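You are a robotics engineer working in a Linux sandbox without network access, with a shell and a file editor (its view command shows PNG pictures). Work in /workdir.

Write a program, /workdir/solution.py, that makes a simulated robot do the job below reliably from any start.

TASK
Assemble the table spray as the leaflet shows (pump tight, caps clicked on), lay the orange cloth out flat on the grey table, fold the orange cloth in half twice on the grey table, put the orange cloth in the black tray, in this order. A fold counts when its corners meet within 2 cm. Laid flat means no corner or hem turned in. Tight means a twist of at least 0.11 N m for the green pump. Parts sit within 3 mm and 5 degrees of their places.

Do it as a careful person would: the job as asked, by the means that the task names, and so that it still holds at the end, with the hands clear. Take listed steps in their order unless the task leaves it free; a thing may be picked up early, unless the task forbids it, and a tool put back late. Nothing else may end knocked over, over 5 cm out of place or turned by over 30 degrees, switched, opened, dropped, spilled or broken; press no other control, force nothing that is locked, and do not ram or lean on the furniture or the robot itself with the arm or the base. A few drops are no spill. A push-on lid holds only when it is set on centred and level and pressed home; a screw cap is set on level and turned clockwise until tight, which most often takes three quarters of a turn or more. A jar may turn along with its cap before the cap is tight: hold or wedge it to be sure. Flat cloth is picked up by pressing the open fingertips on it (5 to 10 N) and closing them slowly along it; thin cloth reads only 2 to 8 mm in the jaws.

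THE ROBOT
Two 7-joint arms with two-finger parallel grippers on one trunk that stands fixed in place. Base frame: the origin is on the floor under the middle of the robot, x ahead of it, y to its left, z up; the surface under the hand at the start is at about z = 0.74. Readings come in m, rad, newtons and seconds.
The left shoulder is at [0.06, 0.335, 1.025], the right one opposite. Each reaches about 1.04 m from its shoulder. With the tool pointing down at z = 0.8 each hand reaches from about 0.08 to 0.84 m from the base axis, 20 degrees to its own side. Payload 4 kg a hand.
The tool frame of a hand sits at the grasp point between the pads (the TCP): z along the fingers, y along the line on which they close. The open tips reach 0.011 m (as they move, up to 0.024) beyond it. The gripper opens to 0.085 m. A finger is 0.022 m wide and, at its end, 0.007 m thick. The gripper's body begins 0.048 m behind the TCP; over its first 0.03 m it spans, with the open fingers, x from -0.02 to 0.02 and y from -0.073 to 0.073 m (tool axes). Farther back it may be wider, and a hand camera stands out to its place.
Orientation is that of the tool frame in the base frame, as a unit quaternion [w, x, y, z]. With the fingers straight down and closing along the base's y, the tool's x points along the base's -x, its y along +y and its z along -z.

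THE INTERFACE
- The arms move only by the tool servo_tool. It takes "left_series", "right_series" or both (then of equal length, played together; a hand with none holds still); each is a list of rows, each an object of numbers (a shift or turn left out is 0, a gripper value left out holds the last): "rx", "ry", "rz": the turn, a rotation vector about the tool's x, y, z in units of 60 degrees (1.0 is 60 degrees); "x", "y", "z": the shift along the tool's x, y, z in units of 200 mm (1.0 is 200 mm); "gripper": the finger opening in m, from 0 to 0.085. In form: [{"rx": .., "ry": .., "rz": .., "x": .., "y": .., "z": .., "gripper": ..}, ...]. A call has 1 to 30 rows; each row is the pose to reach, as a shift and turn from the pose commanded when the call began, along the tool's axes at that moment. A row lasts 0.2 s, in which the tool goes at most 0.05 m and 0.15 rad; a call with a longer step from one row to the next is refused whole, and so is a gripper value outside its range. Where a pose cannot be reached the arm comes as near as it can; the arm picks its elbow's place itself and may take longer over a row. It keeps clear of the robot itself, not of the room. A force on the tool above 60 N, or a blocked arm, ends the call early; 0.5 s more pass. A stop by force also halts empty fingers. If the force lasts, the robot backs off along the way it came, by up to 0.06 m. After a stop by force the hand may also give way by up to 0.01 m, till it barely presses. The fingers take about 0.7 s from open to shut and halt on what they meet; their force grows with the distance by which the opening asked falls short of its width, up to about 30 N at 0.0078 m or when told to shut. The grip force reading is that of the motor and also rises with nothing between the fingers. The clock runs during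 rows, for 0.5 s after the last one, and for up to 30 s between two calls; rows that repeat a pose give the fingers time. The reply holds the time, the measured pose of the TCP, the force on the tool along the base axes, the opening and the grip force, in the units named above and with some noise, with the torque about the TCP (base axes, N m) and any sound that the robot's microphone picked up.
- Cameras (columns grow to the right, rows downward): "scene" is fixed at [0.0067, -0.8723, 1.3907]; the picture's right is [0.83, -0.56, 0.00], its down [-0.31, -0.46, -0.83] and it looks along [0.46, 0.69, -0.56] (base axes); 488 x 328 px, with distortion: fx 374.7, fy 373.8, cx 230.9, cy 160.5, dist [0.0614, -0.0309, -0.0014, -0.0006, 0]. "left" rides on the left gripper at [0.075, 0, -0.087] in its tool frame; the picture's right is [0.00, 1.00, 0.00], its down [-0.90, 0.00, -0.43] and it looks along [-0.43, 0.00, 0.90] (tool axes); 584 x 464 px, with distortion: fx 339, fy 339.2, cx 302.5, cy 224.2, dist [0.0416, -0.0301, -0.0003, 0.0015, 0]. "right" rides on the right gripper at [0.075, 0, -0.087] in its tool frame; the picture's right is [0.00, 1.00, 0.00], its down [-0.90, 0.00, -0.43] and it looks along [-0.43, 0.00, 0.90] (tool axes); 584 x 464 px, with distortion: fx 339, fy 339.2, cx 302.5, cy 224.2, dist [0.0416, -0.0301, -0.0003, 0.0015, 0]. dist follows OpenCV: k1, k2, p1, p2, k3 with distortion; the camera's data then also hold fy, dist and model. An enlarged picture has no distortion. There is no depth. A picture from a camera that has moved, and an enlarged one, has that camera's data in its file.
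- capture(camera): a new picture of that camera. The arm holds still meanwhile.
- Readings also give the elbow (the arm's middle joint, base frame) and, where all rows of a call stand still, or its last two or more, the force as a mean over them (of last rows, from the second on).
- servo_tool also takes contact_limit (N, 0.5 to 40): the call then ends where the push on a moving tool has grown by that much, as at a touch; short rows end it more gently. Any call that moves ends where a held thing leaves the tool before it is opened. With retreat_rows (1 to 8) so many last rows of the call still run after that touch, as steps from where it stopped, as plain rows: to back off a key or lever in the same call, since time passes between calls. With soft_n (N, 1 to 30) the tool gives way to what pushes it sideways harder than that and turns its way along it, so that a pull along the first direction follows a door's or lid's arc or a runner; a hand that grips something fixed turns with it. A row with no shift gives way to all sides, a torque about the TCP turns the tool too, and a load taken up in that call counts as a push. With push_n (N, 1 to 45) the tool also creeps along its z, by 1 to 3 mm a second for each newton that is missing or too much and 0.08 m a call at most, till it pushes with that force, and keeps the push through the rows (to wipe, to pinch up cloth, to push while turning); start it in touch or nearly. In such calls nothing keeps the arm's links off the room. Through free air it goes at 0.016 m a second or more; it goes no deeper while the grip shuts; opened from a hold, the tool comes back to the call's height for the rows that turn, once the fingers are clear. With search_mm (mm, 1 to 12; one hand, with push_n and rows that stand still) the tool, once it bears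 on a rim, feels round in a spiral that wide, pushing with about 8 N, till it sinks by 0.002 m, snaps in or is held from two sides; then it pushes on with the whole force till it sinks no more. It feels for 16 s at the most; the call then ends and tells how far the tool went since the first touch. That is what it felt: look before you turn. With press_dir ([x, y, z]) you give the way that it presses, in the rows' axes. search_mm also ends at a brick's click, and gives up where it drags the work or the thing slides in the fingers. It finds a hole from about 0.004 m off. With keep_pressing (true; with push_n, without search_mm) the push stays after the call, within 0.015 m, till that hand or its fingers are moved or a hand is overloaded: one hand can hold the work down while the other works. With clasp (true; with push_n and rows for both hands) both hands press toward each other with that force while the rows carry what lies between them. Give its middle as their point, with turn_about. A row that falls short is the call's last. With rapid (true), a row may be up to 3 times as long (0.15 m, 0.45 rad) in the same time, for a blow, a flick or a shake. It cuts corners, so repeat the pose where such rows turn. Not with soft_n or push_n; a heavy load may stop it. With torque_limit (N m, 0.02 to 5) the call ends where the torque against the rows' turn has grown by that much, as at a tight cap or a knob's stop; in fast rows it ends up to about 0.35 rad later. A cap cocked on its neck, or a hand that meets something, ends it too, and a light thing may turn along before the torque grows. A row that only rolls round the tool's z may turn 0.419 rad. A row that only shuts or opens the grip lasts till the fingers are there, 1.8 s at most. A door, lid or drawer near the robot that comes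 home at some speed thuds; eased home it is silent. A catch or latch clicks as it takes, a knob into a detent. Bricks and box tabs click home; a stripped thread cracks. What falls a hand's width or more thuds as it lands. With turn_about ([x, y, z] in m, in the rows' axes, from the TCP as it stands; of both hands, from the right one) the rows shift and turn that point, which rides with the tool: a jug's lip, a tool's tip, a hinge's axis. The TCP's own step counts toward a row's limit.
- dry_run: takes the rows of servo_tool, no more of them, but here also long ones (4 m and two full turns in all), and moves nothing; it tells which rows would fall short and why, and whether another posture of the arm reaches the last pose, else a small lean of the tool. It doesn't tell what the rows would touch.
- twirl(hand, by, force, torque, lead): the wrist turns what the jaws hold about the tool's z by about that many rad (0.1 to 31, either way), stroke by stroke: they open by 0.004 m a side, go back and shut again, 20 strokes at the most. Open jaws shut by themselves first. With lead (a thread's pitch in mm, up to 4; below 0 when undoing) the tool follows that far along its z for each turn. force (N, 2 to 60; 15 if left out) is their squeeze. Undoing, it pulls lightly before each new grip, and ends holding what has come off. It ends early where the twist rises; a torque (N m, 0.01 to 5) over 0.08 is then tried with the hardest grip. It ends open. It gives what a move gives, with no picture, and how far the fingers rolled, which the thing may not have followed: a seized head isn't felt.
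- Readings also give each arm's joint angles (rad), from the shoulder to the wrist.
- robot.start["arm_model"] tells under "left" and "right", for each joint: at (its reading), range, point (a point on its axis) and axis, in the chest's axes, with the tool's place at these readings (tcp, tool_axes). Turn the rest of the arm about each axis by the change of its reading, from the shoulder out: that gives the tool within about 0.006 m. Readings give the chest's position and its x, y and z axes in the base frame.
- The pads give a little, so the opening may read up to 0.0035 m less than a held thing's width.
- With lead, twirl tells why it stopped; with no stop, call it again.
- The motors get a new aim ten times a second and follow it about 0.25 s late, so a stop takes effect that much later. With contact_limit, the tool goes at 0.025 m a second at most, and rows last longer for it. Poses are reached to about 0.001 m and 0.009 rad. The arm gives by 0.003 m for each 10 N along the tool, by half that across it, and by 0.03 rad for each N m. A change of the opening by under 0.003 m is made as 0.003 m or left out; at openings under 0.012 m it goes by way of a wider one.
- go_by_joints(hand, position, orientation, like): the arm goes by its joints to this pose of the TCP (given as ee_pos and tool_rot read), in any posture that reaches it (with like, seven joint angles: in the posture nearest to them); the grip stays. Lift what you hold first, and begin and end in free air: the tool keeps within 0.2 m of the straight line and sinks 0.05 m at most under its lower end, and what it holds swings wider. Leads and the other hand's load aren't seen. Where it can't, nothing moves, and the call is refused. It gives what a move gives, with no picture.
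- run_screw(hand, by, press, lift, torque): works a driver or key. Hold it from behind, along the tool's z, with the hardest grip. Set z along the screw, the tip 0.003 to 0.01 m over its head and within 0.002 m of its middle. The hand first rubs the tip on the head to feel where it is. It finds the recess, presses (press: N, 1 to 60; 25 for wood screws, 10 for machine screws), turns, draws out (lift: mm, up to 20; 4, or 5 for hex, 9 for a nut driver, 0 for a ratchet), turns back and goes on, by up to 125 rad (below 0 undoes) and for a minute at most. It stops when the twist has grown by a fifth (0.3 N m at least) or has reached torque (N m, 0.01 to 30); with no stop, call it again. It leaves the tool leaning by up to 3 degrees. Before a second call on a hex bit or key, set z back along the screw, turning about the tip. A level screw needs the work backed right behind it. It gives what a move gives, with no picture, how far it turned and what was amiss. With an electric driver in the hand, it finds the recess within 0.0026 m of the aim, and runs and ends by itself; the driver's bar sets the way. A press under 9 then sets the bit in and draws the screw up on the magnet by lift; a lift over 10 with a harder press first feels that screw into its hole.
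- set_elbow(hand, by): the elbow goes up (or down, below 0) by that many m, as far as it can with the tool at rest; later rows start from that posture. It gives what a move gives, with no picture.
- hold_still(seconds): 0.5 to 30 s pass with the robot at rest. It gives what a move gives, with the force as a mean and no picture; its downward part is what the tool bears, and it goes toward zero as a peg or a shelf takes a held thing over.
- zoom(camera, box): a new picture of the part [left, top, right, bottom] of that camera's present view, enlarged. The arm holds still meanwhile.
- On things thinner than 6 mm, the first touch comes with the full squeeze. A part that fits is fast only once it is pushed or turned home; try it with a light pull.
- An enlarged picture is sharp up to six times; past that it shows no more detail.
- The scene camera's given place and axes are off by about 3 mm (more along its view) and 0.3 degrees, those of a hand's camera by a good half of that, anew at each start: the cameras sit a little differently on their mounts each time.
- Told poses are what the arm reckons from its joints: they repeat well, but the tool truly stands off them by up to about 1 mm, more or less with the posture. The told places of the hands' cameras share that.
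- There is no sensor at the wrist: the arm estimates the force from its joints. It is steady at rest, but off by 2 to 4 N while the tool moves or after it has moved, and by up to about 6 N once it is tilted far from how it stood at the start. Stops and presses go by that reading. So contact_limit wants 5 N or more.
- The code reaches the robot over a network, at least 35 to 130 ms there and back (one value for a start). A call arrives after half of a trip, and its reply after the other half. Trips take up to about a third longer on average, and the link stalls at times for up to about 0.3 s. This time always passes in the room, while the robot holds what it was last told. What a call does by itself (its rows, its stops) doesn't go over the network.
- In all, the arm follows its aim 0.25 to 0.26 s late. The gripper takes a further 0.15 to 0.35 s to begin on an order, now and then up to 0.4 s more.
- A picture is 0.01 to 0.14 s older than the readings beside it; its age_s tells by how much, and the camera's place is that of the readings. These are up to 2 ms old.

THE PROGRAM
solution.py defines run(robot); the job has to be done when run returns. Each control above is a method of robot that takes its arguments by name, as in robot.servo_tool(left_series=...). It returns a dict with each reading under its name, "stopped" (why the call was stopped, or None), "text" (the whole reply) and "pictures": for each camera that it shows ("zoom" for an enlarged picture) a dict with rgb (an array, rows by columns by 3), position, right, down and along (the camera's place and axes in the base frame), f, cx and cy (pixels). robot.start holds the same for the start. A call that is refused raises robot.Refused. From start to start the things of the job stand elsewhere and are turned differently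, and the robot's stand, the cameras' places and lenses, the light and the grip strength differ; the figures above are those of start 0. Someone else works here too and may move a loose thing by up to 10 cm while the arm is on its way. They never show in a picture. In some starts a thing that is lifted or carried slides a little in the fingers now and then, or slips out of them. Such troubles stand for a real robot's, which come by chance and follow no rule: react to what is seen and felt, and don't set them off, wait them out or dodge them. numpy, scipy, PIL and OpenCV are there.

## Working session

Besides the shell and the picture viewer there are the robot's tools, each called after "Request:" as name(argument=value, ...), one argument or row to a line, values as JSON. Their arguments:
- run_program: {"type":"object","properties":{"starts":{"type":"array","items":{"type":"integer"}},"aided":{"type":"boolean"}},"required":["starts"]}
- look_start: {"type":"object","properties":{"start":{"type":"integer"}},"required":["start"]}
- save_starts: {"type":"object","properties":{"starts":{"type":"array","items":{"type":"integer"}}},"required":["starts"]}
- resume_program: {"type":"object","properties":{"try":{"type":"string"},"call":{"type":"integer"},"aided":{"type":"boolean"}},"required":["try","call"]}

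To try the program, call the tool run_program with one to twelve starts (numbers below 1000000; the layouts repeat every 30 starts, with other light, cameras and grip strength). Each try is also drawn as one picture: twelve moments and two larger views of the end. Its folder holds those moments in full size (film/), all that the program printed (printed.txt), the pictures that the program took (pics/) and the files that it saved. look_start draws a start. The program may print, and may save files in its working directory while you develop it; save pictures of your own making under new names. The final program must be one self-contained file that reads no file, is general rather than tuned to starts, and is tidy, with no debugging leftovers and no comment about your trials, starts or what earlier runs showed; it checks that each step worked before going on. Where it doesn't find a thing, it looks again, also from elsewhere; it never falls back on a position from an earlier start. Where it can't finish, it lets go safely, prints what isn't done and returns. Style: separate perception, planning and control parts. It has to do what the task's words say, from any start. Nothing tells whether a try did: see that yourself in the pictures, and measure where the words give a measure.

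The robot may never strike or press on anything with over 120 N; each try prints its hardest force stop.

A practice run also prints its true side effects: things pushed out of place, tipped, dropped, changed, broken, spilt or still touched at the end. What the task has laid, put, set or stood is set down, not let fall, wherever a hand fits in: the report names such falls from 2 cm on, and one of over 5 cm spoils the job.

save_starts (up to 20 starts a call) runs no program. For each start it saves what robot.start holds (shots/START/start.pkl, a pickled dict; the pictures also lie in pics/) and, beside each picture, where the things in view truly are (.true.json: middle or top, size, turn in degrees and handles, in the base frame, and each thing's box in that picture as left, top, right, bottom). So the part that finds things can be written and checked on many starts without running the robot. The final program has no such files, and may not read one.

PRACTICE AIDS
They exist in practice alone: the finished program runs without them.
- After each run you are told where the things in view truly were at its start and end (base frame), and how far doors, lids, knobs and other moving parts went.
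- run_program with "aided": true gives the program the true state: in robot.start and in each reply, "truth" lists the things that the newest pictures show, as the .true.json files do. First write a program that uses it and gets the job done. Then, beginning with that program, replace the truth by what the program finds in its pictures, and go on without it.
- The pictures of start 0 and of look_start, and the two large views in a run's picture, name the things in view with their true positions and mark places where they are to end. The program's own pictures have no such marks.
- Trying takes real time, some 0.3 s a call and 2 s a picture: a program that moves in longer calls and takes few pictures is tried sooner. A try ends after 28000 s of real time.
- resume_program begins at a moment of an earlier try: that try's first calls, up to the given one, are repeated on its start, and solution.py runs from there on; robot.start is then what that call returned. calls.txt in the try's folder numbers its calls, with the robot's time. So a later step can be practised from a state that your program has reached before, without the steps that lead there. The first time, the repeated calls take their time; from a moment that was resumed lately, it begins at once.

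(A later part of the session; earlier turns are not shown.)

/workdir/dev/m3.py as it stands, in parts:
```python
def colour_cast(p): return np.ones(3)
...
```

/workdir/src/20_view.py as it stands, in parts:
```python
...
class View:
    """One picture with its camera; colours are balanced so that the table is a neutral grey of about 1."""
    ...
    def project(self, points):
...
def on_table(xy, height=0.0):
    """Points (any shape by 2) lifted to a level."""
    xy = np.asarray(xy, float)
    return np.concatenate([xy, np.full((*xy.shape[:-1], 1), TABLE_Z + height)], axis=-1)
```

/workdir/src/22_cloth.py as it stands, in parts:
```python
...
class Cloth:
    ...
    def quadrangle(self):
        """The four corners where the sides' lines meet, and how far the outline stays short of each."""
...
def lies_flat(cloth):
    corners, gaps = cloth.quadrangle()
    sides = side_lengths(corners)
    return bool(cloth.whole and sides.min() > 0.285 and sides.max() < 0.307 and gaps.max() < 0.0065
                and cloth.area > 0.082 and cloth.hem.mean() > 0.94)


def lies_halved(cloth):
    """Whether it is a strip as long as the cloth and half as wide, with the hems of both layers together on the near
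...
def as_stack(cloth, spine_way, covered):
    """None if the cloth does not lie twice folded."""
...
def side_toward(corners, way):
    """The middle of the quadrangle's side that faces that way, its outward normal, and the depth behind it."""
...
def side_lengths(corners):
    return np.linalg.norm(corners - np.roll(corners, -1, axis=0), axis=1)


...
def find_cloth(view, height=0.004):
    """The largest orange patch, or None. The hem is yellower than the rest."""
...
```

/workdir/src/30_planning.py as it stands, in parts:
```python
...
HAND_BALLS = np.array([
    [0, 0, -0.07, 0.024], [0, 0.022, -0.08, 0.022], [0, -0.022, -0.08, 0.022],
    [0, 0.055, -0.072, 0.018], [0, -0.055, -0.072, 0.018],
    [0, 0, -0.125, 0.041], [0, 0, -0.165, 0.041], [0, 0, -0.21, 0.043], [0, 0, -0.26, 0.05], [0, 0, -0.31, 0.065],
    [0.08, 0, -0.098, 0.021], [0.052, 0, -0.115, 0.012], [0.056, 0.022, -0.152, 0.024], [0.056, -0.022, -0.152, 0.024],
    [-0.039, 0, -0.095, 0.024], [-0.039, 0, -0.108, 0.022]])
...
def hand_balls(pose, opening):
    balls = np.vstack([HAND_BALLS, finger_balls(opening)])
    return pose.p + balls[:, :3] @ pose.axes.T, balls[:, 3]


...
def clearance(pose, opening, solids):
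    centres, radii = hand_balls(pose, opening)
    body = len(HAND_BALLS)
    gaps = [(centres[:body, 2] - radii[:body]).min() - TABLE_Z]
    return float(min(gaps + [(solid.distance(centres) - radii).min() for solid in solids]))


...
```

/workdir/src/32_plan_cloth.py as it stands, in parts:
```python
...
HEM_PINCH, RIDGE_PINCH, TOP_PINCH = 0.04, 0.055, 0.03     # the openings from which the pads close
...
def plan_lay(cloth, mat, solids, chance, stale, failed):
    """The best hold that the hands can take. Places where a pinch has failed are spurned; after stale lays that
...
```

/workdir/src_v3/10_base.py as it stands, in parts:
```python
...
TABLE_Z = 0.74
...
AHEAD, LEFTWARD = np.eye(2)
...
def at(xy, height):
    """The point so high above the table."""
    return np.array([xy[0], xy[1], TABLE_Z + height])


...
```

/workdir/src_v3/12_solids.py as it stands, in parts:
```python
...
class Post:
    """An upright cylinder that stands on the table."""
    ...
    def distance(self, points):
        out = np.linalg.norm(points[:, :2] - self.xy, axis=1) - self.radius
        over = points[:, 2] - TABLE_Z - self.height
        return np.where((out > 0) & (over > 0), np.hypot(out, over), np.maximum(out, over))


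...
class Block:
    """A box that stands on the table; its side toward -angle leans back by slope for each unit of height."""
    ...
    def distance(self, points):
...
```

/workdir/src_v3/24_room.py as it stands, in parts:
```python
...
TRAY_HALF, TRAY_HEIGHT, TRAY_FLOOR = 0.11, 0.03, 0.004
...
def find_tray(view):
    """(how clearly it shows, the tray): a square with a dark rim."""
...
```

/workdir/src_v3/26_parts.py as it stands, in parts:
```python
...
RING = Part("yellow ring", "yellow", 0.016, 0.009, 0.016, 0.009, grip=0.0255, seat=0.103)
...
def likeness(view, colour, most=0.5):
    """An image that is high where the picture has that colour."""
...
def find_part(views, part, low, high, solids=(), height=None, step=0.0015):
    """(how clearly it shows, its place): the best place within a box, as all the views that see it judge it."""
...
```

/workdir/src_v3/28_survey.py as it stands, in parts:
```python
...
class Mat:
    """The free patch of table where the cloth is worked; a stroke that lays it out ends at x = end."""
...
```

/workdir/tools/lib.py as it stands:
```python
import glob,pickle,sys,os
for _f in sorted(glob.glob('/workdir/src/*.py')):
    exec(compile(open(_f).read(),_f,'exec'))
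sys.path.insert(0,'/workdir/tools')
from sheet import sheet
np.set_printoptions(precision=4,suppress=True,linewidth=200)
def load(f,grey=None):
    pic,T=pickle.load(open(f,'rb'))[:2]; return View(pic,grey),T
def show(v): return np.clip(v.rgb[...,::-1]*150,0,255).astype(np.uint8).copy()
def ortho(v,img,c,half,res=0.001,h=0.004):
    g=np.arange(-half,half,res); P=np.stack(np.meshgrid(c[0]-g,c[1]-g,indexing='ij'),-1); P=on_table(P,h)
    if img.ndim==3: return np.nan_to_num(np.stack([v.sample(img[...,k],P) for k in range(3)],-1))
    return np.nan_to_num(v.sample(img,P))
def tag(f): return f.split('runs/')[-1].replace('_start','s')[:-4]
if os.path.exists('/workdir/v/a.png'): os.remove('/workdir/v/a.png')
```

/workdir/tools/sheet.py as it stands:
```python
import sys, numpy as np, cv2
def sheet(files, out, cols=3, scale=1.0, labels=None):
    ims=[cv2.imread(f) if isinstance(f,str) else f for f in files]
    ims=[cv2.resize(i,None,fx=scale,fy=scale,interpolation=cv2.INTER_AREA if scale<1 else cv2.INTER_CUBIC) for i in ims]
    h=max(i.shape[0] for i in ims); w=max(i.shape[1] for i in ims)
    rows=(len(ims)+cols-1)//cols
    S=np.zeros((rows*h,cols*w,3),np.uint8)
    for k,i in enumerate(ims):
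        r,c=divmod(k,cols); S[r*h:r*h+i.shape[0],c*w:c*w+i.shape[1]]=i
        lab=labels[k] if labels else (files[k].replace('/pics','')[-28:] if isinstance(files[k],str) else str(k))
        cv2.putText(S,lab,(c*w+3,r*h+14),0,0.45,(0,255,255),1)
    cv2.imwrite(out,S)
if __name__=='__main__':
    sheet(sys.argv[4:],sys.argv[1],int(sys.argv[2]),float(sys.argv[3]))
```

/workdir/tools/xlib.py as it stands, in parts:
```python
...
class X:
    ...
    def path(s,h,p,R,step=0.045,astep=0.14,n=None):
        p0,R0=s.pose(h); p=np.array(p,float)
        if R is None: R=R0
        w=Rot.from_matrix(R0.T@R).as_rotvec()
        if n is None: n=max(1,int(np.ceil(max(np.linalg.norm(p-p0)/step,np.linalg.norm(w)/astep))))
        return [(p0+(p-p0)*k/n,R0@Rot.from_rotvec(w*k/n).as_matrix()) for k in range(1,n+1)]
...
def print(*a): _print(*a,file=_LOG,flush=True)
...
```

View /tmp/s223.png

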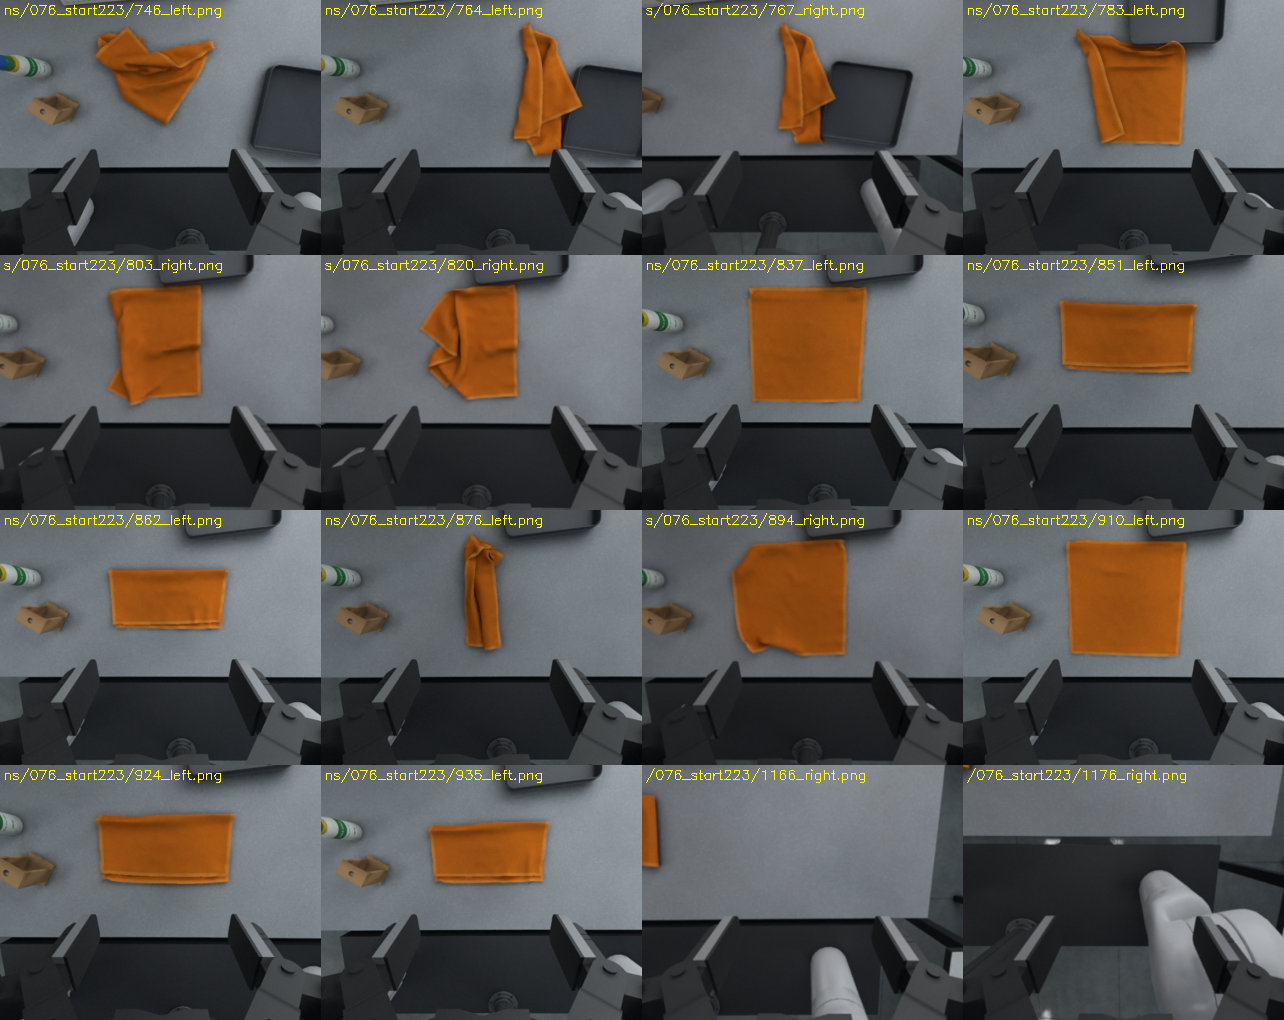

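```bash
cd /workdir && cat src/32_plan_cloth.py
```

```text
# ======================================================================================
# Planning: the cloth
# ======================================================================================

HEM_PINCH, RIDGE_PINCH, TOP_PINCH = 0.04, 0.055, 0.03     # the openings from which the pads close
ANY_CLOTH, ONE_LAYER, ALL_LAYERS = (0.0007, 0.03), (0.0007, 0.0055), (0.0032, 0.03)     # what the shut jaws then read
HOLD_SPAN = 0.272                                 # between two hands that hold the ends of an edge
LAY_STROKE, RIDGE_STROKE = 0.32, 0.184            # how far the hands go while they lay the cloth down
RIDGE_HANG = 0.125                                # the length of the halves below the fingertips that hold a ridge


@dataclass(frozen=True)
class Pinch:
    """Where the pads close on the cloth: square to the line along, which points to the other hand."""
    xy: np.ndarray
    along: np.ndarray

    @property
    def yaws(self):
        return bearing(self.along), bearing(self.along) + 180.0


def fingertips(xy, height, yaw, lean=(0.0, 0.0), opening=0.0):
    return Pose(np.zeros(3), yaw, np.array(lean, float)).placing([0, 0, tip_reach(opening)], at(xy, height))


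def stroke(end, length, hanging, yaw, tilt=np.zeros(2), lean=0.0):
    """Poses that lay a hanging cloth down, away from the robot: its hem just touches, and the rest follows it."""
    marks = ((length, hanging + 0.04, lean), (length, hanging + 0.02, lean), (length - 0.045, hanging - 0.016, lean),
             (0.028, 0.022, 0.0), (0.0, 0.012, 0.0))
    return [fingertips(end - AHEAD * back, height, yaw, tilt - AHEAD * lean) for back, height, lean in marks]


def lay_stroke(mat, y, yaw, tilt, hanging=0.27):
    return stroke(np.array([mat.end, y]), LAY_STROKE, hanging, yaw, tilt, 15.0)


def keeps_wound(side, first, last):
    """Whether the wrist can make the turn from one pose to the other without going round the other way."""
    return abs(wrist_roll(side, last) - wrist_roll(side, first) - (last.yaw - first.yaw)) < 120


def route_fitness(side, route, opening, solids):
    ways_up = [overhead(side, pose, 0.5) for pose in (route[0], route[-1])]
    margin = min([fitness(side, route, opening, solids)] + [clearance(pose, opening, solids) for pose in ways_up])
    return margin - (0.0 if keeps_wound(side, route[0], route[-1]) else 1.0)


def best_together(choices, opening, solids, enough=AMPLE):
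    """Of each hand's possible routes, those that suit the room and each other best, with no more lean than helps."""
    def rate(side, route):
        return min(route_fitness(side, route, opening, solids), enough) - 1e-4 * norm([route[0].lean, route[-1].lean])

    rated = {side: sorted(((rate(side, route), route) for route in routes), key=lambda option: -option[0])[:4]
             for side, routes in choices.items()}
    if len(rated) == 1:
        return best((score, {side: route}) for side, options in rated.items() for score, route in options)
    return best((min(a, b, pair_gap({"left": left, "right": right}, opening)), {"left": left, "right": right})
                for a, left in rated["left"] for b, right in rated["right"])


def plan_mat(edge, solids):
    """The patch that keeps the cloth and both hands farthest from everything."""
    def rate(mat):
        square = np.array([(x, y) for x in np.linspace(-1, 1, 7) for y in np.linspace(-1, 1, 7)]) * CLOTH_SIDE / 2
        room = min(float(solid.distance(on_table(mat.centre + square, 0.005)).min()) for solid in solids)
        on_top = mat.centre[0] - CLOTH_SIDE / 2 - edge
        hands = min(max(fitness(side, [*lay_stroke(mat, y, yaw, np.zeros(2))[::4],
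                                       fingertips([mat.end - 0.23, y], 0.01, yaw, -AHEAD * 6)], HEM_PINCH, solids)
                        for yaw in (90.0, 270.0)) for side, y in hang_places(mat, HOLD_SPAN, "left").items())
        return min(room, on_top, hands + 0.005, 0.02) + 0.1 * (min(room, 0.07) + min(on_top, 0.06) + hands)

    return best((rate(Mat(end, y)), Mat(end, y)) for y in np.arange(-0.3, 0.31, 0.015)
                for end in np.arange(0.0, 0.14, 0.015) + max(edge + 0.275, 0.17 + LAY_STROKE))[1]


def hem_pinch(cloth, index, way):
    """A pinch on the outline a little onward from index, one pad on the table and one well on the cloth."""
    for offset in np.arange(0.013, 0.04, 0.004):
        place = index + way * round(offset / STEP)
        along = unit(cloth.point(place + way * 12) - cloth.point(place - way * 3))
        inward = left_of(along) * way
        if cloth.depth(cloth.point(place) + inward * HEM_PINCH) > 0.006:
            break
    return Pinch(cloth.point(place) + inward * (HEM_PINCH / 2 - 0.003), along)


def hem_run(cloth, corner, way, corners):
    """How far the hem follows the outline from a corner, and whether it ends at the next corner."""
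    bends, count = cloth.bends(0.012), len(cloth.outline)
    for steps in range(8, round(0.33 / STEP)):
        index = (corner + way * steps) % count
        if index in corners:
            return steps * STEP, True
        if not cloth.hem[(index + way * np.arange(4)) % count].any() or bends[index] < -50:
            return steps * STEP, False
    return 0.24, False


def clutter(cloth, pinch):
    """From 0 to 1: how much of other layers' hems shows round a pinch."""
    return min(1.0, np.count_nonzero(np.linalg.norm(cloth.seams - pinch.xy, axis=1) < 0.03) / 40)


def ways_to_hold(cloth):
    """(worth, two pinches, the length of cloth between them), best first: a whole edge, then a corner and as much
    of its edge as shows, then any two places on the outline."""
    corners, holds = cloth.true_corners(), []
    for corner in corners:
        for way in (1, -1):
            run, closed = hem_run(cloth, corner, way, corners)
            for length in np.arange(run, 0.125, -0.025):
                pair = hem_pinch(cloth, corner, way), hem_pinch(cloth, corner + way * round(length / STEP), -way)
                whole_edge = closed and length == run and run > 0.2
                tuck = 0.0 if closed else max(0.0, length + 0.05 - run)     # where a hem ends, it may be turned under
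                worth = (0.3 + min(length, 0.29) + 0.3 * whole_edge - 1.2 * tuck
                         - 0.2 * sum(clutter(cloth, pinch) for pinch in pair))
                holds.append((worth, pair, HOLD_SPAN if whole_edge else min(length - 0.026, HOLD_SPAN)))
    places = sorted({*corners, *range(0, len(cloth.outline), 20)})
    for first in places:
        for second in places:
            apart = norm(cloth.point(first) - cloth.point(second))
            if 0.13 < apart < 0.26 and 0 < (second - first) % len(cloth.outline) < len(cloth.outline) / 2:
                pair = hem_pinch(cloth, first, 1), hem_pinch(cloth, second, -1)
                hems = cloth.hem[cloth.stretch(first, 0, 0.03)].mean() + cloth.hem[cloth.stretch(second, -0.03, 0)].mean()
                holds.append((0.1 * hems + 0.12 * (first in corners or second in corners) + 0.1 * apart, pair, apart))
    return sorted(holds, key=lambda hold: -hold[0])


def hang_places(mat, span, corner_side):
    """The y of each hand; the one with the corner stays at the mat's side, so that the rest falls onto the mat."""
    middle = mat.y + (HOLD_SPAN - span) / 2 * (1 if corner_side == "left" else -1)
    return {"left": middle + span / 2, "right": middle - span / 2}


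@dataclass(frozen=True)
class Lay:
    """Both hands' pinches, their attitudes while the cloth hangs, and the hand that has the corner."""
    pinches: dict
    hangs: dict
    span: float
    corner_side: str


def plan_lay(cloth, mat, solids, chance, stale, failed):
    """The best hold that the hands can take. Places where a pinch has failed are spurned; after stale lays that
    brought nothing, so is the edge that was just held, and chance has a say."""
    def spurned(pair):
        return (stale > 0 and min(pinch.xy[0] for pinch in pair) > mat.end - 0.06
                or sum(any(norm(pinch.xy - xy) < 0.025 for xy in failed) for pinch in pair) == 2)

    holds = [(worth + 0.08 * stale * chance.random() - 0.5 * spurned(pair), pair, span)
             for worth, pair, span in ways_to_hold(cloth)]
    plans = []
    for worth, pair, span in sorted(holds, key=lambda hold: -hold[0])[:24]:
        if plans and worth < best(plans)[0]:
            break
        for hands in (SIDES, SIDES[::-1]):
            places, choices = hang_places(mat, span, hands[0]), {}
            for side, pinch, other in zip(hands, pair, pair[::-1]):
                inward = -LEFTWARD if side == "left" else LEFTWARD
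                turn = nearest_turn(bearing(inward) - bearing(pinch.along), 0.0)
                choices[side] = [[fingertips(pinch.xy, 0.0, yaw, unit(other.xy - pinch.xy) * tilt, HEM_PINCH),
                                  *lay_stroke(mat, places[side], yaw + turn, inward * (12.0 if span < 0.2 else 0.0))[::4]]
                                 for yaw in pinch.yaws for tilt in (0.0, 15.0, -15.0)]
            score, routes = best_together(choices, HEM_PINCH, solids)
            swing = abs(nearest_turn(bearing(routes["left"][0].p - routes["right"][0].p), 90.0) - 90.0)
            if score > -0.004 and swing < 125:
                plans.append((worth + score - AMPLE - swing * 3e-4,
                              Lay({side: routes[side][0] for side in SIDES}, {side: routes[side][-1] for side in SIDES},
                                  span, hands[0])))
    return best(plans)[1]


def swing_round(held, goals):
    """Routes that raise the cloth and turn the line between the hands, without shortening it much on the way."""
    routes = {side: [] for side in SIDES}
    lines = [poses["left"].p[:2] - poses["right"].p[:2] for poses in (held, goals)]
    angles = nearest_turn(bearing(lines[0]), bearing(lines[1])), bearing(lines[1])
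    for share, risen in ((0.0, 0.22), (0.33, 0.58), (0.66, 0.85), (1.0, 1.0)):
        between = {side: held[side].toward(replace(goals[side], yaw=nearest_turn(
            goals[side].yaw, held[side].yaw + angles[1] - angles[0])), share) for side in SIDES}
        middle = (between["left"].p[:2] + between["right"].p[:2]) / 2
        arm = heading(angles[0] + share * (angles[1] - angles[0])) * norm(lines[1]) / 2
        for side, sign in zip(SIDES, (1, -1)):
            z = held[side].p[2] + risen * (goals[side].p[2] - held[side].p[2])
            routes[side].append(replace(between[side], p=np.r_[middle + sign * arm, z]))
    return routes


def spots_near_corners(cloth, chance):
    """Places a little inside the outline, mostly at corners first: a cloth that hangs from one falls open."""
    corners = chance.permutation(cloth.true_corners()) if chance.random() < 0.8 else []
    rim = [cloth.point(int(index)) for index in (*corners, *chance.permutation(len(cloth.outline))[:20])]
    return [xy + unit(cloth.centre - xy) * 0.042 for xy in rim]


def plan_draw_out(cloth, spots, mat, solids, hanging):
    """The route of one hand that takes the top layer at the first spot that it reaches, and draws it along the mat:
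    down the middle if it can, else nearer to its own side."""
    def choices(side, xy, aside):
        y = mat.y + math.copysign(aside, SHOULDER[side][1])
        return {side: [[fingertips(xy, 0.0, yaw, opening=HEM_PINCH), fingertips(xy, hanging - 0.02, yaw),
                        *lay_stroke(mat, y, yaw, np.zeros(2), hanging)] for yaw in np.arange(0.0, 360.0, 45.0)]}

    for xy in (xy for xy in spots if cloth.depth(xy) > 0.015):
        for aside in (0.0, 0.09):
            margin, routes = best(best_together(choices(side, xy, aside), HEM_PINCH, solids) for side in SIDES)
            if margin > 0:
                return routes
    raise Trouble("the cloth is out of reach")


@dataclass(frozen=True)
class Scoop:
    """How the cloth is taken by an edge: the inner pad presses it down and stays, the outer one comes to it."""
    opening: float
    outside: float                                # how far beyond the edge the outer pad comes down
    lean: float                                   # of the fingers, so that both pads bear
    flap: float = 0.0                             # how far the edge comes to lie beyond the pads, once turned over
    press: float = 8.0
    arc: float = 0.36

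    @property
    def bite(self):
        return self.opening - self.outside - 0.004

    def start(self, edge, outward, yaw):
        return fingertips(edge - outward * (self.opening / 2 - self.outside), 0.0, yaw, -outward * self.lean, self.opening)


END_SCOOP = Scoop(opening=0.044, outside=0.004, lean=6.5, flap=0.036)
SPINE_SCOOP = Scoop(opening=0.04, outside=0.006, lean=6.0)


def rectangle(middle, depth, width):
    return middle + np.array([(1, 1), (-1, 1), (-1, -1), (1, -1)]) * (depth / 2, width / 2)


def plan_first_fold(corners, mat, tray, solids):
    """(margin, routes): both hands pinch up a ridge across the middle, lift the cloth by it and lay it down where
    there is room for all that follows."""
    ends = [side_toward(corners, way)[0] for way in (LEFTWARD, -LEFTWARD)]
    across = unit(ends[0] - ends[1])

    def route(sign, spot, twist):
        offset = sign * (norm(ends[0] - ends[1]) / 2 - 0.016)
        first, yaw = np.mean(ends, axis=0) + across * offset - AHEAD * 0.0035, bearing(across) + twist
        return [fingertips(first, 0.0, yaw, opening=RIDGE_PINCH), fingertips(first, 0.03, yaw),
                fingertips(first, RIDGE_HANG + 0.04, yaw),
                *stroke(spot + (0.055, offset), RIDGE_STROKE, RIDGE_HANG, nearest_turn(90.0 + twist, yaw))]

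    def rate(shift):
        spot, half = mat.centre + AHEAD * shift, CLOTH_SIDE / 2
        margin, routes = best_together({side: [route(sign, spot, twist) for twist in (0.0, 180.0)]
                                        for side, sign in zip(SIDES, (1, -1))}, RIDGE_PINCH, solids)
        second = plan_second_fold(rectangle(spot, half, CLOTH_SIDE), solids, END_SCOOP)[0]
        stowing = plan_stow(rectangle(spot + LEFTWARD * half / 2, half, half), -LEFTWARD, tray, solids, SPINE_SCOOP)[0]
        worth = min(margin, second, stowing, 0.004) + 0.05 * min(margin, second, stowing, 0.02) - 0.01 * abs(shift)
        return worth, (margin, routes)

    return best(map(rate, (0.0, 0.04, -0.04)))[1]


def plan_second_fold(corners, solids, scoop):
    """(margin, (outward, routes)): one hand takes the middle of the strip's right end, which faces outward, and
    turns it over in an arch onto the left end."""
    (edge, outward, _), (goal, onward, _) = side_toward(corners, -LEFTWARD), side_toward(corners, LEFTWARD)
    first, last = edge - outward * scoop.bite, goal - onward * scoop.flap
    turn = nearest_turn(bearing(-onward) - bearing(outward), 0.0)

    def route(yaw, lean):
        poses = [scoop.start(edge, outward, yaw)]
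        for phase in np.linspace(0.0, math.pi, 11)[1:]:
            share = (1 - math.cos(phase)) / 4 + phase / (2 * math.pi)
            height = scoop.arc * norm(last - first) * math.sin(phase) + 0.014 * share
            poses.append(fingertips(first + (last - first) * share, height, yaw + turn * share,
                                    -outward * (scoop.lean + (lean - scoop.lean) * share)))
        return poses

    routes = [route(bearing(outward) + twist, lean) for twist in (90.0, -90.0) for lean in (0.0, 6.0, 12.0)]
    margin, chosen = best(best_together({side: routes}, scoop.opening, solids, 0.02) for side in SIDES[::-1])
    return margin, (outward, chosen)


def plan_tug(stack, floor, solids, aside):
    """(margin, routes): one hand pinches up the top layer near its corner, and shifts it over the others. The pad
    that opens toward the corner does the last of the way."""
    along = stack.ways[0]
    spot = stack.top_corner + ((0.035, 0.03) + aside) @ stack.ways
    goal = spot + stack.slip + 0.004 * along

    def route(yaw):
        return [fingertips(spot, floor + 0.003, yaw, opening=TOP_PINCH), fingertips(spot, floor + 0.018, yaw),
                fingertips(goal, floor + 0.018, yaw), fingertips(goal, floor + 0.014, yaw)]

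    for turns in ((90.0, -90.0), (0.0, 180.0)):
        routes = [route(bearing(along) + turn) for turn in turns]
        margin, chosen = best(best_together({side: routes}, TOP_PINCH, solids, 0.01) for side in SIDES[::-1])
        if margin > -0.002:
            break
    return margin, chosen


def plan_stow(corners, spine_way, tray, solids, scoop):
    """(margin, (way, route)) for the right hand, which takes the folded cloth by its spine and draws it over the tray's
    rim, the rest trailing behind, until it lies in the middle."""
    spine, outward, depth = side_toward(corners, spine_way)

    def rate(way, twist):
        held, end = spine - outward * scoop.bite, tray.xy + way * (depth / 2 - scoop.bite + 0.004)
        yaw = bearing(outward) + twist
        route = [scoop.start(spine, outward, yaw), fingertips(held, 0.03, yaw), fingertips(held + outward * 0.01, 0.07, yaw)]
        route += [fingertips(end - way * back, height, nearest_turn(bearing(way) + twist, yaw))
                  for back, height in ((0.16, 0.07), (0.1, 0.07), (0.05, 0.07), (0.012, 0.02), (0.0, 0.012))]
        opened = route[-1].shifted(np.r_[way * scoop.opening / 2, -0.008])
        margin = min(route_fitness("right", route, 0.0, solids), fitness("right", [route[0], opened], scoop.opening, solids))
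        worth = min(margin, 0.004) + 0.002 * way @ unit(tray.xy - spine) - 1e-5 * abs(wrist_roll("right", route[0]))
        return worth, (margin, (way, route))

    ways = [heading(tray.angle + turn) for turn in (0, 90, 180, 270)]
    return best(rate(way, twist) for way in sorted(ways, key=lambda way: -way @ outward)[:2] for twist in (90.0, -90.0))[1]
```

```bash
cd /workdir && cat >> tools/lib.py <<'E'
def pic(run,name,grey=None):
    import json
    d=glob.glob(f'/workdir/runs/{run}')[0]+'/pics/'
    def raw(n):
        j=json.load(open(d+n+'.json')); j['rgb']=cv2.imread(d+n+'.png')[...,::-1].copy(); return j
    side=name.split('_')[1]
    if side=='zoom':
        k=int(name.split('_')[0])-1; prev=os.path.basename(glob.glob(d+'%03d_*.png'%k)[0])[:-4]
        v=pic(run,prev); return View(raw(name),v.grey,colour_cast(raw('000_'+prev.split('_')[1])))
    return View(raw(name),grey,colour_cast(raw('000_'+side)))
E
cat > tools/t80.py <<'E'
exec(open('/workdir/tools/lib.py').read())
R='076_start223'
v=pic(R,'768_zoom'); c=find_cloth(v)
views=[pic(R,n) for n in ('010_right','013_right','016_right','020_right')] if os.path.exists('/workdir/runs/'+R+'/pics/020_right.png') else None
print(sorted(os.listdir('/workdir/runs/'+R+'/pics'))[:44:2])
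tray=Block(np.array([0.334,-0.278]),-98+90,(TRAY_HALF,)*2,TRAY_HEIGHT,hollow=True)
print(find_tray(pic(R,'767_right')))
solids=[tray,Post(np.array([0.35,0.341]),0.041,0.092)]
mat=Mat(0.505,0.045)
p=plan_lay(c,mat,solids,np.random.default_rng(0),0,[])
print(p)
for s,q in p.pinches.items(): print(s,clearance(q,HEM_PINCH,solids), tray.distance(on_table(q.p[None,:2],0.0)))
img=show(v)
for s,q in p.pinches.items():
    ce,ra=hand_balls(q,HEM_PINCH)
    for k in range(len(HAND_BALLS),len(ce)):
        if ra[k]<0.007: cv2.circle(img,tuple(v.project(ce[k])[0].astype(int)),3,(255,0,0),-1)
cv2.imwrite('/tmp/a.png',img)
print(find_tray(pic(R,'1166_right')))
E
python tools/t80.py
```

```text
Traceback (most recent call last):
  File "/workdir/tools/t80.py", line 4, in <module>
    views=[pic(R,n) for n in ('010_right','013_right','016_right','020_right')] if os.path.exists('/workdir/runs/'+R+'/pics/020_right.png') else None
           ~~~^^^^^
  File "<string>", line 25, in pic
  File "<string>", line 20, in raw
FileNotFoundError: [Errno 2] No such file or directory: '/workdir/runs/076_start223/pics/010_right.json'
```

View /tmp/a.png

```text
The path /tmp/a.png does not exist. Please provide a valid path.
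```

```bash
cd /workdir && sed -i '/^views=/d' tools/t80.py && python tools/t80.py
```

```text
['000_left.json', '000_right.json', '000_scene.json', '002_left.json', '003_right.json', '005_left.json', '006_right.json', '012_left.json', '013_right.json', '015_left.json', '016_right.json', '019_left.json', '020_right.json', '022_left.json', '023_right.json', '027_left.json', '028_zoom.json', '031_left.json', '032_zoom.json', '035_left.json', '036_zoom.json', '038_left.json']
(0.7173202037811279, Block(xy=array([ 0.3305, -0.273 ]), angle=80.0, half=(0.11, 0.11), height=0.03, slope=0.0, hollow=False))
Lay(pinches={'left': Pose(p=array([ 0.5253, -0.0679,  0.763 ]), yaw=-110.40054382437896, lean=array([-0., -0.])), 'right': Pose(p=array([ 0.3574, -0.173 ,  0.763 ]), yaw=142.30600717419213, lean=array([0., 0.]))}, hangs={'left': Pose(p=array([0.505 , 0.1542, 0.7767]), yaw=-90.0, lean=array([-0., -0.])), 'right': Pose(p=array([ 0.505 , -0.091 ,  0.7767]), yaw=270.0, lean=array([0., 0.]))}, span=0.2452398938054152, corner_side='right')
left 0.06900038496242566 [0.1344]
right 0.008617316784963545 [-0.0002]
(0.5882915258407593, Block(xy=array([ 0.0779, -0.1774]), angle=87.5, half=(0.11, 0.11), height=0.03, slope=0.0, hollow=False))
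```

View /tmp/a.png

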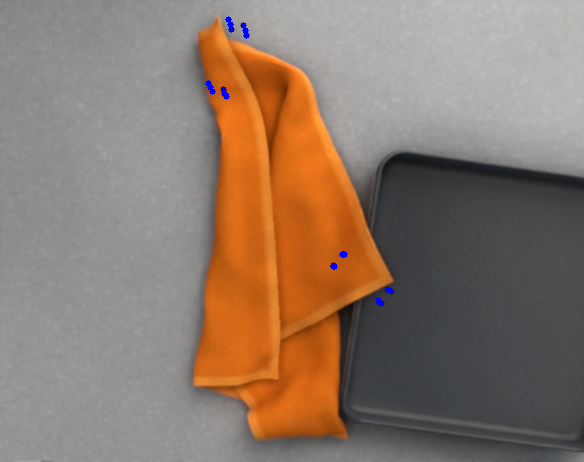

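```bash
cd /workdir && cat > tools/t81.py <<'E'
exec(open('/workdir/tools/lib.py').read())
import json
for R in sys.argv[1:]:
  for d in sorted(glob.glob('/workdir/runs/'+R)):
    r=os.path.basename(d)
    fs=sorted((os.path.basename(f)[:-4] for f in glob.glob(d+'/pics/*_zoom.png')),key=lambda n:int(n.split('_')[0]))
    out=[]
    for n in fs:
        j=json.load(open(d+'/pics/'+n+'.json'))
        h=j['position'][2]-TABLE_Z
        if j['along'][2]>-0.95: continue
        try: v=pic(r,n)
        except Exception as e: continue
        c=find_cloth(v,0.004 if h>0.42 else 0.01)
        if c is None or not c.whole: continue
        k=n.split('_')[0]
        try:
            co=c.quadrangle()[0]; s=np.sort(side_lengths(co))
            if lies_flat(c): t='FLAT'
            elif 0.12<s[0] and s[1]<0.175 and 0.27<s[2] and c.area>0.038:
                e,o,_=side_toward(co,-AHEAD)
                t=('HALF' if lies_halved(c) else 'half!')+'(%d %d s%d r%d)'%(s[0]*1000,s[1]*1000,len(c.seams),np.count_nonzero((e-c.ripples)@o<0.055))
            elif h<0.4:
                st=as_stack(c,-LEFTWARD,np.zeros(2)); t='Q(none)' if st is None else 'Q(%d%s)'%(st.spread*1000,'' if st.smooth else ' rough')
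            else: t='%d'%(c.area/0.087*100)
        except Exception as e: t='err'
        out.append(t if t.isdigit() else k+':'+t)
    print(r,' '.join(out)); print()
E
python tools/t81.py '076_*'
cat > tools/t82.py <<'E'
exec(open('/workdir/tools/lib.py').read())
R='076_start240'
for names in (['068_left','070_left','073_left','075_left'],['114_left','117_left','119_left','121_left'],['123_left','128_left','131_left','133_left']):
    vs=[pic(R,n) for n in names]
    print(find_part(vs,RING,(0.3,0.45),(0.5,0.62)), [find_part([v],RING,(0.3,0.45),(0.5,0.62))[0] for v in vs])
v=pic(R,'070_left'); L=likeness(v,'yellow',2.0); p=v.project(at((0.374,0.541),0.009))[0].astype(int)
print(np.round(L[p[1],p[0]-22:p[0]+22:2],2)); print(v.rgb[p[1],p[0]-22],v.rgb[p[1],p[0]-11])
E
python tools/t82.py
```

```text
076_start202 33 33 33 34 34 33 63 216:FLAT 230:HALF(147 147 s0 r0) 246:Q(10) 262:Q(8) 281:Q(13) 295:Q(11)

076_start204 40 41 40 41 41 41 67 235:FLAT 249:HALF(149 151 s122 r0) 264:Q(none) 32 65 83 92 99 369:FLAT 383:HALF(141 147 s0 r2) 398:Q(10) 417:Q(8)

076_start205 31 30 30 30 30 31 31 33 64 65 94 283:FLAT 297:HALF(143 144 s0 r0) 311:Q(15) 327:Q(11) 346:Q(28) 357:Q(29) 367:Q(29) 378:Q(32) 388:Q(35) 39 53 81 448:FLAT 463:HALF(146 147 s0 r0) 477:Q(9) 495:Q(14)

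076_start206 39 38 38 39 39 39 239:FLAT 253:HALF(141 143 s11 r4) 265:Q(12) 277:Q(12) 289:Q(12) 301:Q(10) 313:Q(9) 331:Q(21) 344:Q(15) 356:Q(17) 368:Q(18) 379:Q(20) 27 22 43 38 48 36 64 509:FLAT 524:HALF(138 147 s0 r0) 535:Q(18) 549:Q(19) 562:Q(11) 580:Q(28) 592:Q(25) 605:Q(22) 617:Q(25) 630:Q(16)

076_start207 32 32 32 32 32 32 84 307:FLAT 321:HALF(147 148 s0 r12) 334:Q(20) 348:Q(17) 364:Q(9) 26 26 39 41 41 56 456:FLAT 470:HALF(136 138 s0 r0) 483:Q(6) 31 517:half!(130 156 s0 r151) 533:FLAT 548:HALF(139 145 s0 r0) 560:Q(18) 574:Q(19) 590:Q(12) 605:Q(13) 620:Q(13) 638:Q(18) 648:Q(17) 659:Q(22) 669:Q(26) 679:Q(27) 25 29 65 734:FLAT 747:HALF(139 139 s0 r2) 760:Q(8) 773:Q(10) 807:Q(14) 819:Q(16) 831:Q(22) 842:Q(22) 852:Q(21) 26 26 26 26 54 44 43 42 43 42 35 58 76 93 1064:FLAT 1078:HALF(142 144 s0 r6) 1091:Q(12) 1106:Q(8) 1124:Q(19) 1134:Q(18) 1144:Q(20) 1155:Q(20) 1165:Q(27) 40 40 53 66 96 1245:FLAT 1259:half!(137 139 s0 r811) 41 39 64 1325:FLAT 1339:HALF(143 145 s9 r29) 1351:Q(12) 1364:Q(10) 1377:Q(9) 1391:Q(11) 1406:Q(5) 1424:Q(22) 1434:Q(21) 1444:Q(21) 1454:Q(27) 1465:Q(24) 35 87 1509:FLAT 1523:HALF(144 145 s0 r18) 1536:Q(24) 26 39 42 53 54 1624:FLAT 1638:HALF(148 148 s0 r10) 1650:Q(16) 1663:Q(16) 1679:Q(9) 1697:Q(13) 1709:Q(8)

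076_start208 36 36 162:Q(none) 37 37 36 96 211:FLAT 227:HALF(148 149 s0 r0) 240:Q(14) 255:Q(14) 271:Q(11) 285:Q(14) 299:Q(17) 25 33 32 44 91 390:FLAT 404:HALF(148 148 s0 r95) 417:Q(17) 431:Q(24) 444:Q(none) 36 35 80 76 96 539:FLAT 553:HALF(140 144 s0 r5) 566:Q(15) 581:Q(16) 597:Q(12) 615:Q(25) 626:Q(24) 638:Q(28) 648:Q(31) 659:Q(33) 26 32 36 35 50 50 35 51 41 793:FLAT 807:half!(148 149 s338 r160) 39 74 851:FLAT 866:HALF(141 142 s0 r25) 878:Q(12) 893:Q(6) 912:Q(11) 924:Q(10)

076_start223 38 38 38 38 38 38 97 30 57 67 38 38 35 37 37 70 375:FLAT 389:half!(147 155 s435 r46) 26 40 40 20 20 48 57 31 30 30 30 83 90 86 586:FLAT 599:half!(148 149 s375 r21) 40 37 36 36 77 99 705:FLAT 719:half!(137 148 s314 r64) 37 44 39 72 72 68 838:FLAT 852:half!(147 148 s438 r0) 863:half!(146 148 s409 r166) 26 90 911:FLAT 925:half!(144 148 s525 r5) 936:half!(144 146 s523 r107) 32 56 65 97 1015:FLAT 1029:half!(147 148 s237 r65) 36 31 31 92 99 99 1120:FLAT 1133:HALF(146 147 s95 r1) 1147:Q(15) 1163:Q(11) 1170:Q(11)

076_start237 31 32 32 31 32 31 81 261:FLAT 275:HALF(145 147 s0 r12) 288:Q(6) 308:Q(19) 318:Q(18) 329:Q(18) 339:Q(22) 350:Q(23) 36 35 35 56 71 70 442:FLAT 457:HALF(138 140 s0 r0) 470:Q(9) 489:Q(34) 501:Q(17) 513:Q(17) 524:Q(12) 536:Q(5)

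076_start240 33 26 25 30 30 19

076_start241 33 33 33 33 33 33 46 48 66 263:FLAT 279:half!(146 152 s371 r4) 38 66 325:FLAT 339:half!(147 149 s155 r38) 30 31 96 401:FLAT 416:HALF(147 148 s94 r0) 430:Q(10) 445:Q(11) 459:Q(11) 473:Q(10) 488:Q(12) 24 29 29 29 53 53 70 82 603:FLAT 616:HALF(146 147 s32 r47) 630:Q(14) 645:Q(5) 663:Q(11) 676:Q(8)

076_start242 31 31 31 31 31 31 75 97 275:FLAT 290:HALF(149 150 s27 r0) 303:Q(29) 317:Q(27) 332:Q(26) 346:Q(28) 360:Q(27) 37 47 47 39 39 39 59 44 44 33 33 35 45 45 41 35 35 86 99 610:FLAT 624:half!(145 147 s0 r837) 38 61 674:FLAT 690:HALF(143 145 s0 r23) 702:Q(14) 716:Q(13) 729:Q(13) 742:Q(13) 756:Q(19) 37 46 46 90 831:FLAT 845:HALF(146 147 s0 r119) 858:Q(17) 873:Q(14) 888:Q(10) 907:Q(21) 917:Q(24) 927:Q(27) 937:Q(29) 948:Q(30) 26 27 28 48 47 58 1032:FLAT 1046:HALF(135 149 s0 r22) 36 37 37 39 40 38 61 73 97 1192:FLAT 1206:HALF(147 149 s0 r73) 1218:Q(5) 1236:Q(9)

076_start243 39 28 28 28 28 28 28 28 35 35 42 42 44 43 37 54 88 90 431:FLAT 445:HALF(145 147 s0 r0) 460:Q(9) 479:Q(13) 489:Q(15) 500:Q(22) 512:Q(29) 523:Q(28) 26 26 25 44 44 83 626:FLAT 639:HALF(147 148 s50 r3) 653:Q(20) 668:Q(16) 684:Q(14) 696:Q(16) 710:Q(12) 25 25 36 762:FLAT 776:half!(130 136 s0 r0) 787:half!(130 135 s0 r342) 798:half!(129 137 s0 r315) 41 57 97 863:FLAT 876:HALF(148 148 s71 r13) 891:Q(13) 904:Q(12) 917:Q(15) 931:Q(20) 944:Q(23) 26 20 20 21 21 22 20 20 21 21 23 23 89 93 1111:FLAT 1126:half!(145 147 s159 r0) 1137:half!(145 146 s159 r73) 38 35 37 37 66 1221:FLAT 1235:HALF(147 147 s0 r106) 1248:Q(10) 1266:Q(15) 1276:Q(17) 1286:Q(16) 1296:Q(15) 1307:Q(16) 26 26 26 36 36 78 1397:FLAT 1413:half!(123 143 s324 r79) 45 83 1461:FLAT 1474:HALF(140 145 s0 r4) 1487:Q(17) 1503:Q(15) 1516:Q(15) 1529:Q(14) 1544:Q(15) 1562:Q(27) 1572:Q(26) 1583:Q(25) 1593:Q(34) 1603:Q(35) 26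 26 26 35 35 36 36 83 89 1724:FLAT 1737:HALF(139 141 s0 r75) 1752:Q(10) 1770:Q(18) 1780:Q(18) 1790:Q(17) 1800:Q(16) 1810:Q(17)

(0.08429122321745929, array([0.3735, 0.543 ])) [0.0005144735127139618, 0.08429122321745929, 0.02217506880269331, 0.0]
(0.08997900618447197, array([0.375, 0.543])) [0.03346443395404255, 0.0704109318116132, 0.07249690592288971, 0.014564985518946368]
(0.08503730650301332, array([0.3735, 0.543 ])) [0.06448695326552671, 0.07057229823925916, 0.05229944253669066, 0.0]
[0.23 0.23 0.22 0.24 0.33 0.44 0.41 0.36 0.36 0.27 0.23 0.23 0.23 0.23 0.29 0.41 0.42 0.42 0.4  0.36 0.24 0.22]
[1.1015 0.9581 0.7456] [1.3273 1.1199 0.5854]
```

```bash
cd /workdir; for d in runs/0[5-7]*; do if [ -f $d/log.txt ]; then n=$(grep -c ROUND $d/log.txt); [ $n -gt 0 ] && echo -n "$(basename $d):$n "; fi; done; echo; cat dev/common.py | head -120; A=runs/076_start237/pics; B=runs/076_start205/pics; C=runs/076_start207/pics; D=runs/076_start243/pics; python tools/sheet.py /tmp/a.png 4 0.56 $A/288_zoom.png $A/308_zoom.png $A/318_zoom.png $A/350_zoom.png $B/327_zoom.png $B/346_zoom.png $B/357_zoom.png $B/388_zoom.png $C/1406_zoom.png $C/1424_zoom.png $C/1434_zoom.png $C/1465_zoom.png $D/460_zoom.png $D/479_zoom.png $D/489_zoom.png $D/523_zoom.png
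```

```text
054_start120:2 054_start121:3 054_start122:3 054_start127:3 054_start128:3 054_start130:3 054_start133:3 054_start134:3 054_start135:3 054_start136:3 063_start152:3 063_start154:1 063_start157:3 063_start158:3 063_start159:3 063_start161:3 063_start163:2 063_start166:2 063_start168:2 063_start171:3 063_start173:2 063_start179:4 066_start150:2 066_start155:3 066_start156:3 066_start160:2 066_start162:1 066_start164:1 066_start165:1 066_start167:1 066_start169:3 066_start170:4 

import pickle, time, json, traceback, os
_LOG=open('log.txt','w'); _J=open('data.jsonl','w'); CTX={}
def log(*a): print(*a,file=_LOG,flush=True)
TRUTH={}
np.set_printoptions(precision=4,suppress=True,linewidth=200)
def mm(a): return np.round(np.array(a)*1000).astype(int).tolist()
NM=dict(zip(PARTS,("white mister bottle","yellow neck ring","green pump","spray button","blue cover")))
def corners(): return np.array(TRUTH['orange cloth']['own_corners']) if 'orange cloth' in TRUTH else np.zeros((4,3))
def rec(**k):
    t=TRUTH.get('orange cloth',{}); print(json.dumps(dict(CTX,n=_N[0],C=corners(),open=t.get('lies_open'),top=t.get('top_z'),**k),default=lambda a:np.asarray(a).tolist()),file=_J,flush=True)
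def err1():
    C=corners()[:,:2]; return min(max(norm(C[0]-C[1]),norm(C[2]-C[3])),max(norm(C[0]-C[3]),norm(C[1]-C[2])))
def err2():
    C=corners()[:,:2]; return max(norm(a-b) for a in C for b in C)
_call=Arms.call
_N=[0]
def _logged(self,control,**kw):
    rep=_call(self,control,**kw); _N[0]+=1
    for t in rep.get('truth') or []: TRUTH[t['name']]=t
    if control not in('capture','zoom'):
        sides=[s for s in SIDES if s+'_series' in kw or kw.get('hand')==s]
        opt={k:v for k,v in kw.items() if not k.endswith('series')}
        s=''.join(f" {h[0].upper()} {rep[h+'_ee_pos']} y{self.pose(h).yaw:.0f} l{np.round(self.pose(h).lean)} J{np.round(rep[h+'_joint angles'],1).tolist()} F{rep[h+'_wrist_force']} o{rep[h+'_opening']} g{rep[h+'_finger_force']:.0f}" for h in sides)
        extra={k:v for k,v in rep.items() if not k.startswith(('left_','right_','chest','left joints','right joints')) and k not in('text','truth','pictures','time_s','stopped') and not k.startswith('stopped in')}
        log(f"  [{_N[0]}] {rep['time_s']} {control[:5]} {opt or ''}{s} {(rep['stopped'] or '').replace('the force on the tool changed by as much as was asked','TOUCH').replace('stopped in row','r').split('; the commanded pose now')[0][:160]} {extra or ''}")
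        if CTX.get('stage') in('f1','f2','st'): rec(tag='call',hands={h:[*rep[h+'_ee_pos'],rep[h+'_opening']] for h in sides})
    return rep
Arms.call=_logged
_PIC=[None]; _vinit=View.__init__
def _init(self,p,*a): _PIC[0]=p; _vinit(self,p,*a)
View.__init__=_init
def wrap(owner,name,after,before=None):
    G=owner if isinstance(owner,dict) else None
    old=G[name] if G else getattr(owner,name)
    def new(*a,**k):
        if before: before(*a,**k)
        r=old(*a,**k)
        try: after(r,*a,**k)
        except Exception: log('HOOKFAIL',traceback.format_exc())
        return r
    if G: G[name]=new
    else: setattr(owner,name,new)
def _save(kind): return lambda v,*a,**k: pickle.dump((_PIC[0],dict(TRUTH),v.grey),open(f'{_N[0]:03d}_{kind}.pkl','wb'))
wrap(Arms,'capture',_save('cap')); wrap(Arms,'zoom',_save('zoom'))
def _seen(c,W,*a):
    q,g=c.quadrangle(); st=CTX.get('stage','')
    rec(tag='seen'+st,quad=q,gaps=g,area=c.area,hem=c.hem.mean(),seams=len(c.seams),whole=bool(c.whole),spine=W.spine,tray=[*W.room.tray.xy,W.room.tray.angle])
    log('SEEN',st,'t',W.arms.state['time_s'],'sides',mm(side_lengths(q)),'gaps',mm(g),'area %.4f hem %.2f'%(c.area,c.hem.mean()),len(c.seams),c.whole,'| true',TRUTH.get('orange cloth',{}).get('lies_open'),'err1',mm(err1()),'err2',mm(err2()),'tray',mm(c.centre-W.room.tray.xy))
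def _stack(c,W,*a):
    if CTX.get('stage') not in('f2','st'): return
    s=as_stack(c,W.spine,np.zeros(2))
    if s is None: return log('STACK None',mm(err2()))
    o=np.argsort(-s.ways@W.spine); C=corners(); C=C[np.argsort(C[:,2])]; P=((C[:,:2]-s.corner)@s.ways.T)[:,o]
    log('STACK',CTX['stage'],'short',mm(s.short[o]),'hid',mm(s.hidden[o]),'' if s.smooth else 'ROUGH','est',mm(s.spread),'true',mm(err2()),'3d',mm(max(norm(a-b) for a in C for b in C)),str(mm(P)).replace(' ',''),'z',str(mm(C[:,2]-TABLE_Z)).replace(' ',''))
wrap(ClothWork,'look',_seen); wrap(ClothWork,'look',_stack)
def _pinched(r,W,poses,*a): jaws=[W.arms.opening(s) for s in poses]; rec(tag='pinched',jaws=jaws,ok=r); log('PINCH',r,mm(jaws))
wrap(ClothWork,'pinch',_pinched)
for _n,_s in (('flatten','lay'),('fold_once','f1'),('fold_again','f2'),('stow','st'),('shake_out','undo'),('move_aside','aside')):
    wrap(ClothWork,_n,(lambda *a:CTX.update(stage='lay')) if _s=='undo' else (lambda *a:None),lambda W,s=_s:(CTX.update(stage=s),log('STAGE',s,W.arms.state['time_s'])))
wrap(globals(),'plan_tug',lambda r,*a:log('PLAN tug',mm(r[0]),list(r[1])))
wrap(globals(),'plan_station',lambda r,*a:log('STATION',r and r[0][-1]))
wrap(Assembly,'hold_bottle',lambda r,A:log('HELD',r,len(A.failed_holds),A.hold and round(bearing(A.hold.lean))))
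for _n in ('plan_first_fold','plan_second_fold','plan_stow'):
    wrap(globals(),_n,lambda r,*a,n=_n: CTX.get('stage')==dict(plan_first_fold='f1',plan_second_fold='f2',plan_stow='st')[n] and log('PLAN',n,mm(r[0])))
wrap(globals(),'covered_ends',lambda r,strip,s:log('COVERED',mm(r),mm(norm(r))))
wrap(ClothWork,'neaten',lambda c,W,f:log('NEATENED',CTX['stage'],W.stack and mm(W.stack.spread),mm(err2())))
wrap(ClothWork,'fold_once',lambda c,W:log('F1',lies_halved(c),'true',mm(err1())))
wrap(ClothWork,'fold_and_stow',lambda ok,W,s:log('ROUND',s,ok,W.arms.state['time_s']))
wrap(globals(),'find_squint',lambda r,s:log('SQUINT',len(s),np.round(r*500,1),[(np.round(v.origin,3),mm(c.centroid)) for v,c in s]))
def HOOK(tag,part,*x):
    t=TRUTH.get(NM[part]); b=TRUTH.get(NM[BOTTLE])
    if t and b: log('HOOK',tag,part.name,*x,'rel',mm(np.array(t['centre'][:2])-b['centre'][:2]),'off',mm(t['foot_top_z'][0]-TABLE_Z-part.seat),'tilt',t['tilt'],'| bottle tilt',b['tilt'])
    else: log('HOOK',tag,part.name,*x)
wrap(Assembly,'bring',lambda r,A,p:HOOK('bears',p,r)); wrap(Assembly,'gap_below',lambda r,A,p:HOOK('gap',p,r)); wrap(Assembly,'take',lambda r,A,p:log('TOOK',p.name,A.tilt))
wrap(Assembly,'search',lambda r,A,p,k:log('SEARCHED',p.name,k)); wrap(Assembly,'still_there',lambda r,A,s,p,*a:r or log('GONE',s,p.name))
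wrap(Arms,'unwind',lambda r,A,s:log('UNWOUND',s))
wrap(globals(),'survey',lambda room,arms:log('ROOM',room.edge,room.leaflet,room.tray,{p.name:x for p,x in room.places.items()}))
wrap(globals(),'plan_mat',lambda m,*a:log('MAT',m))
```

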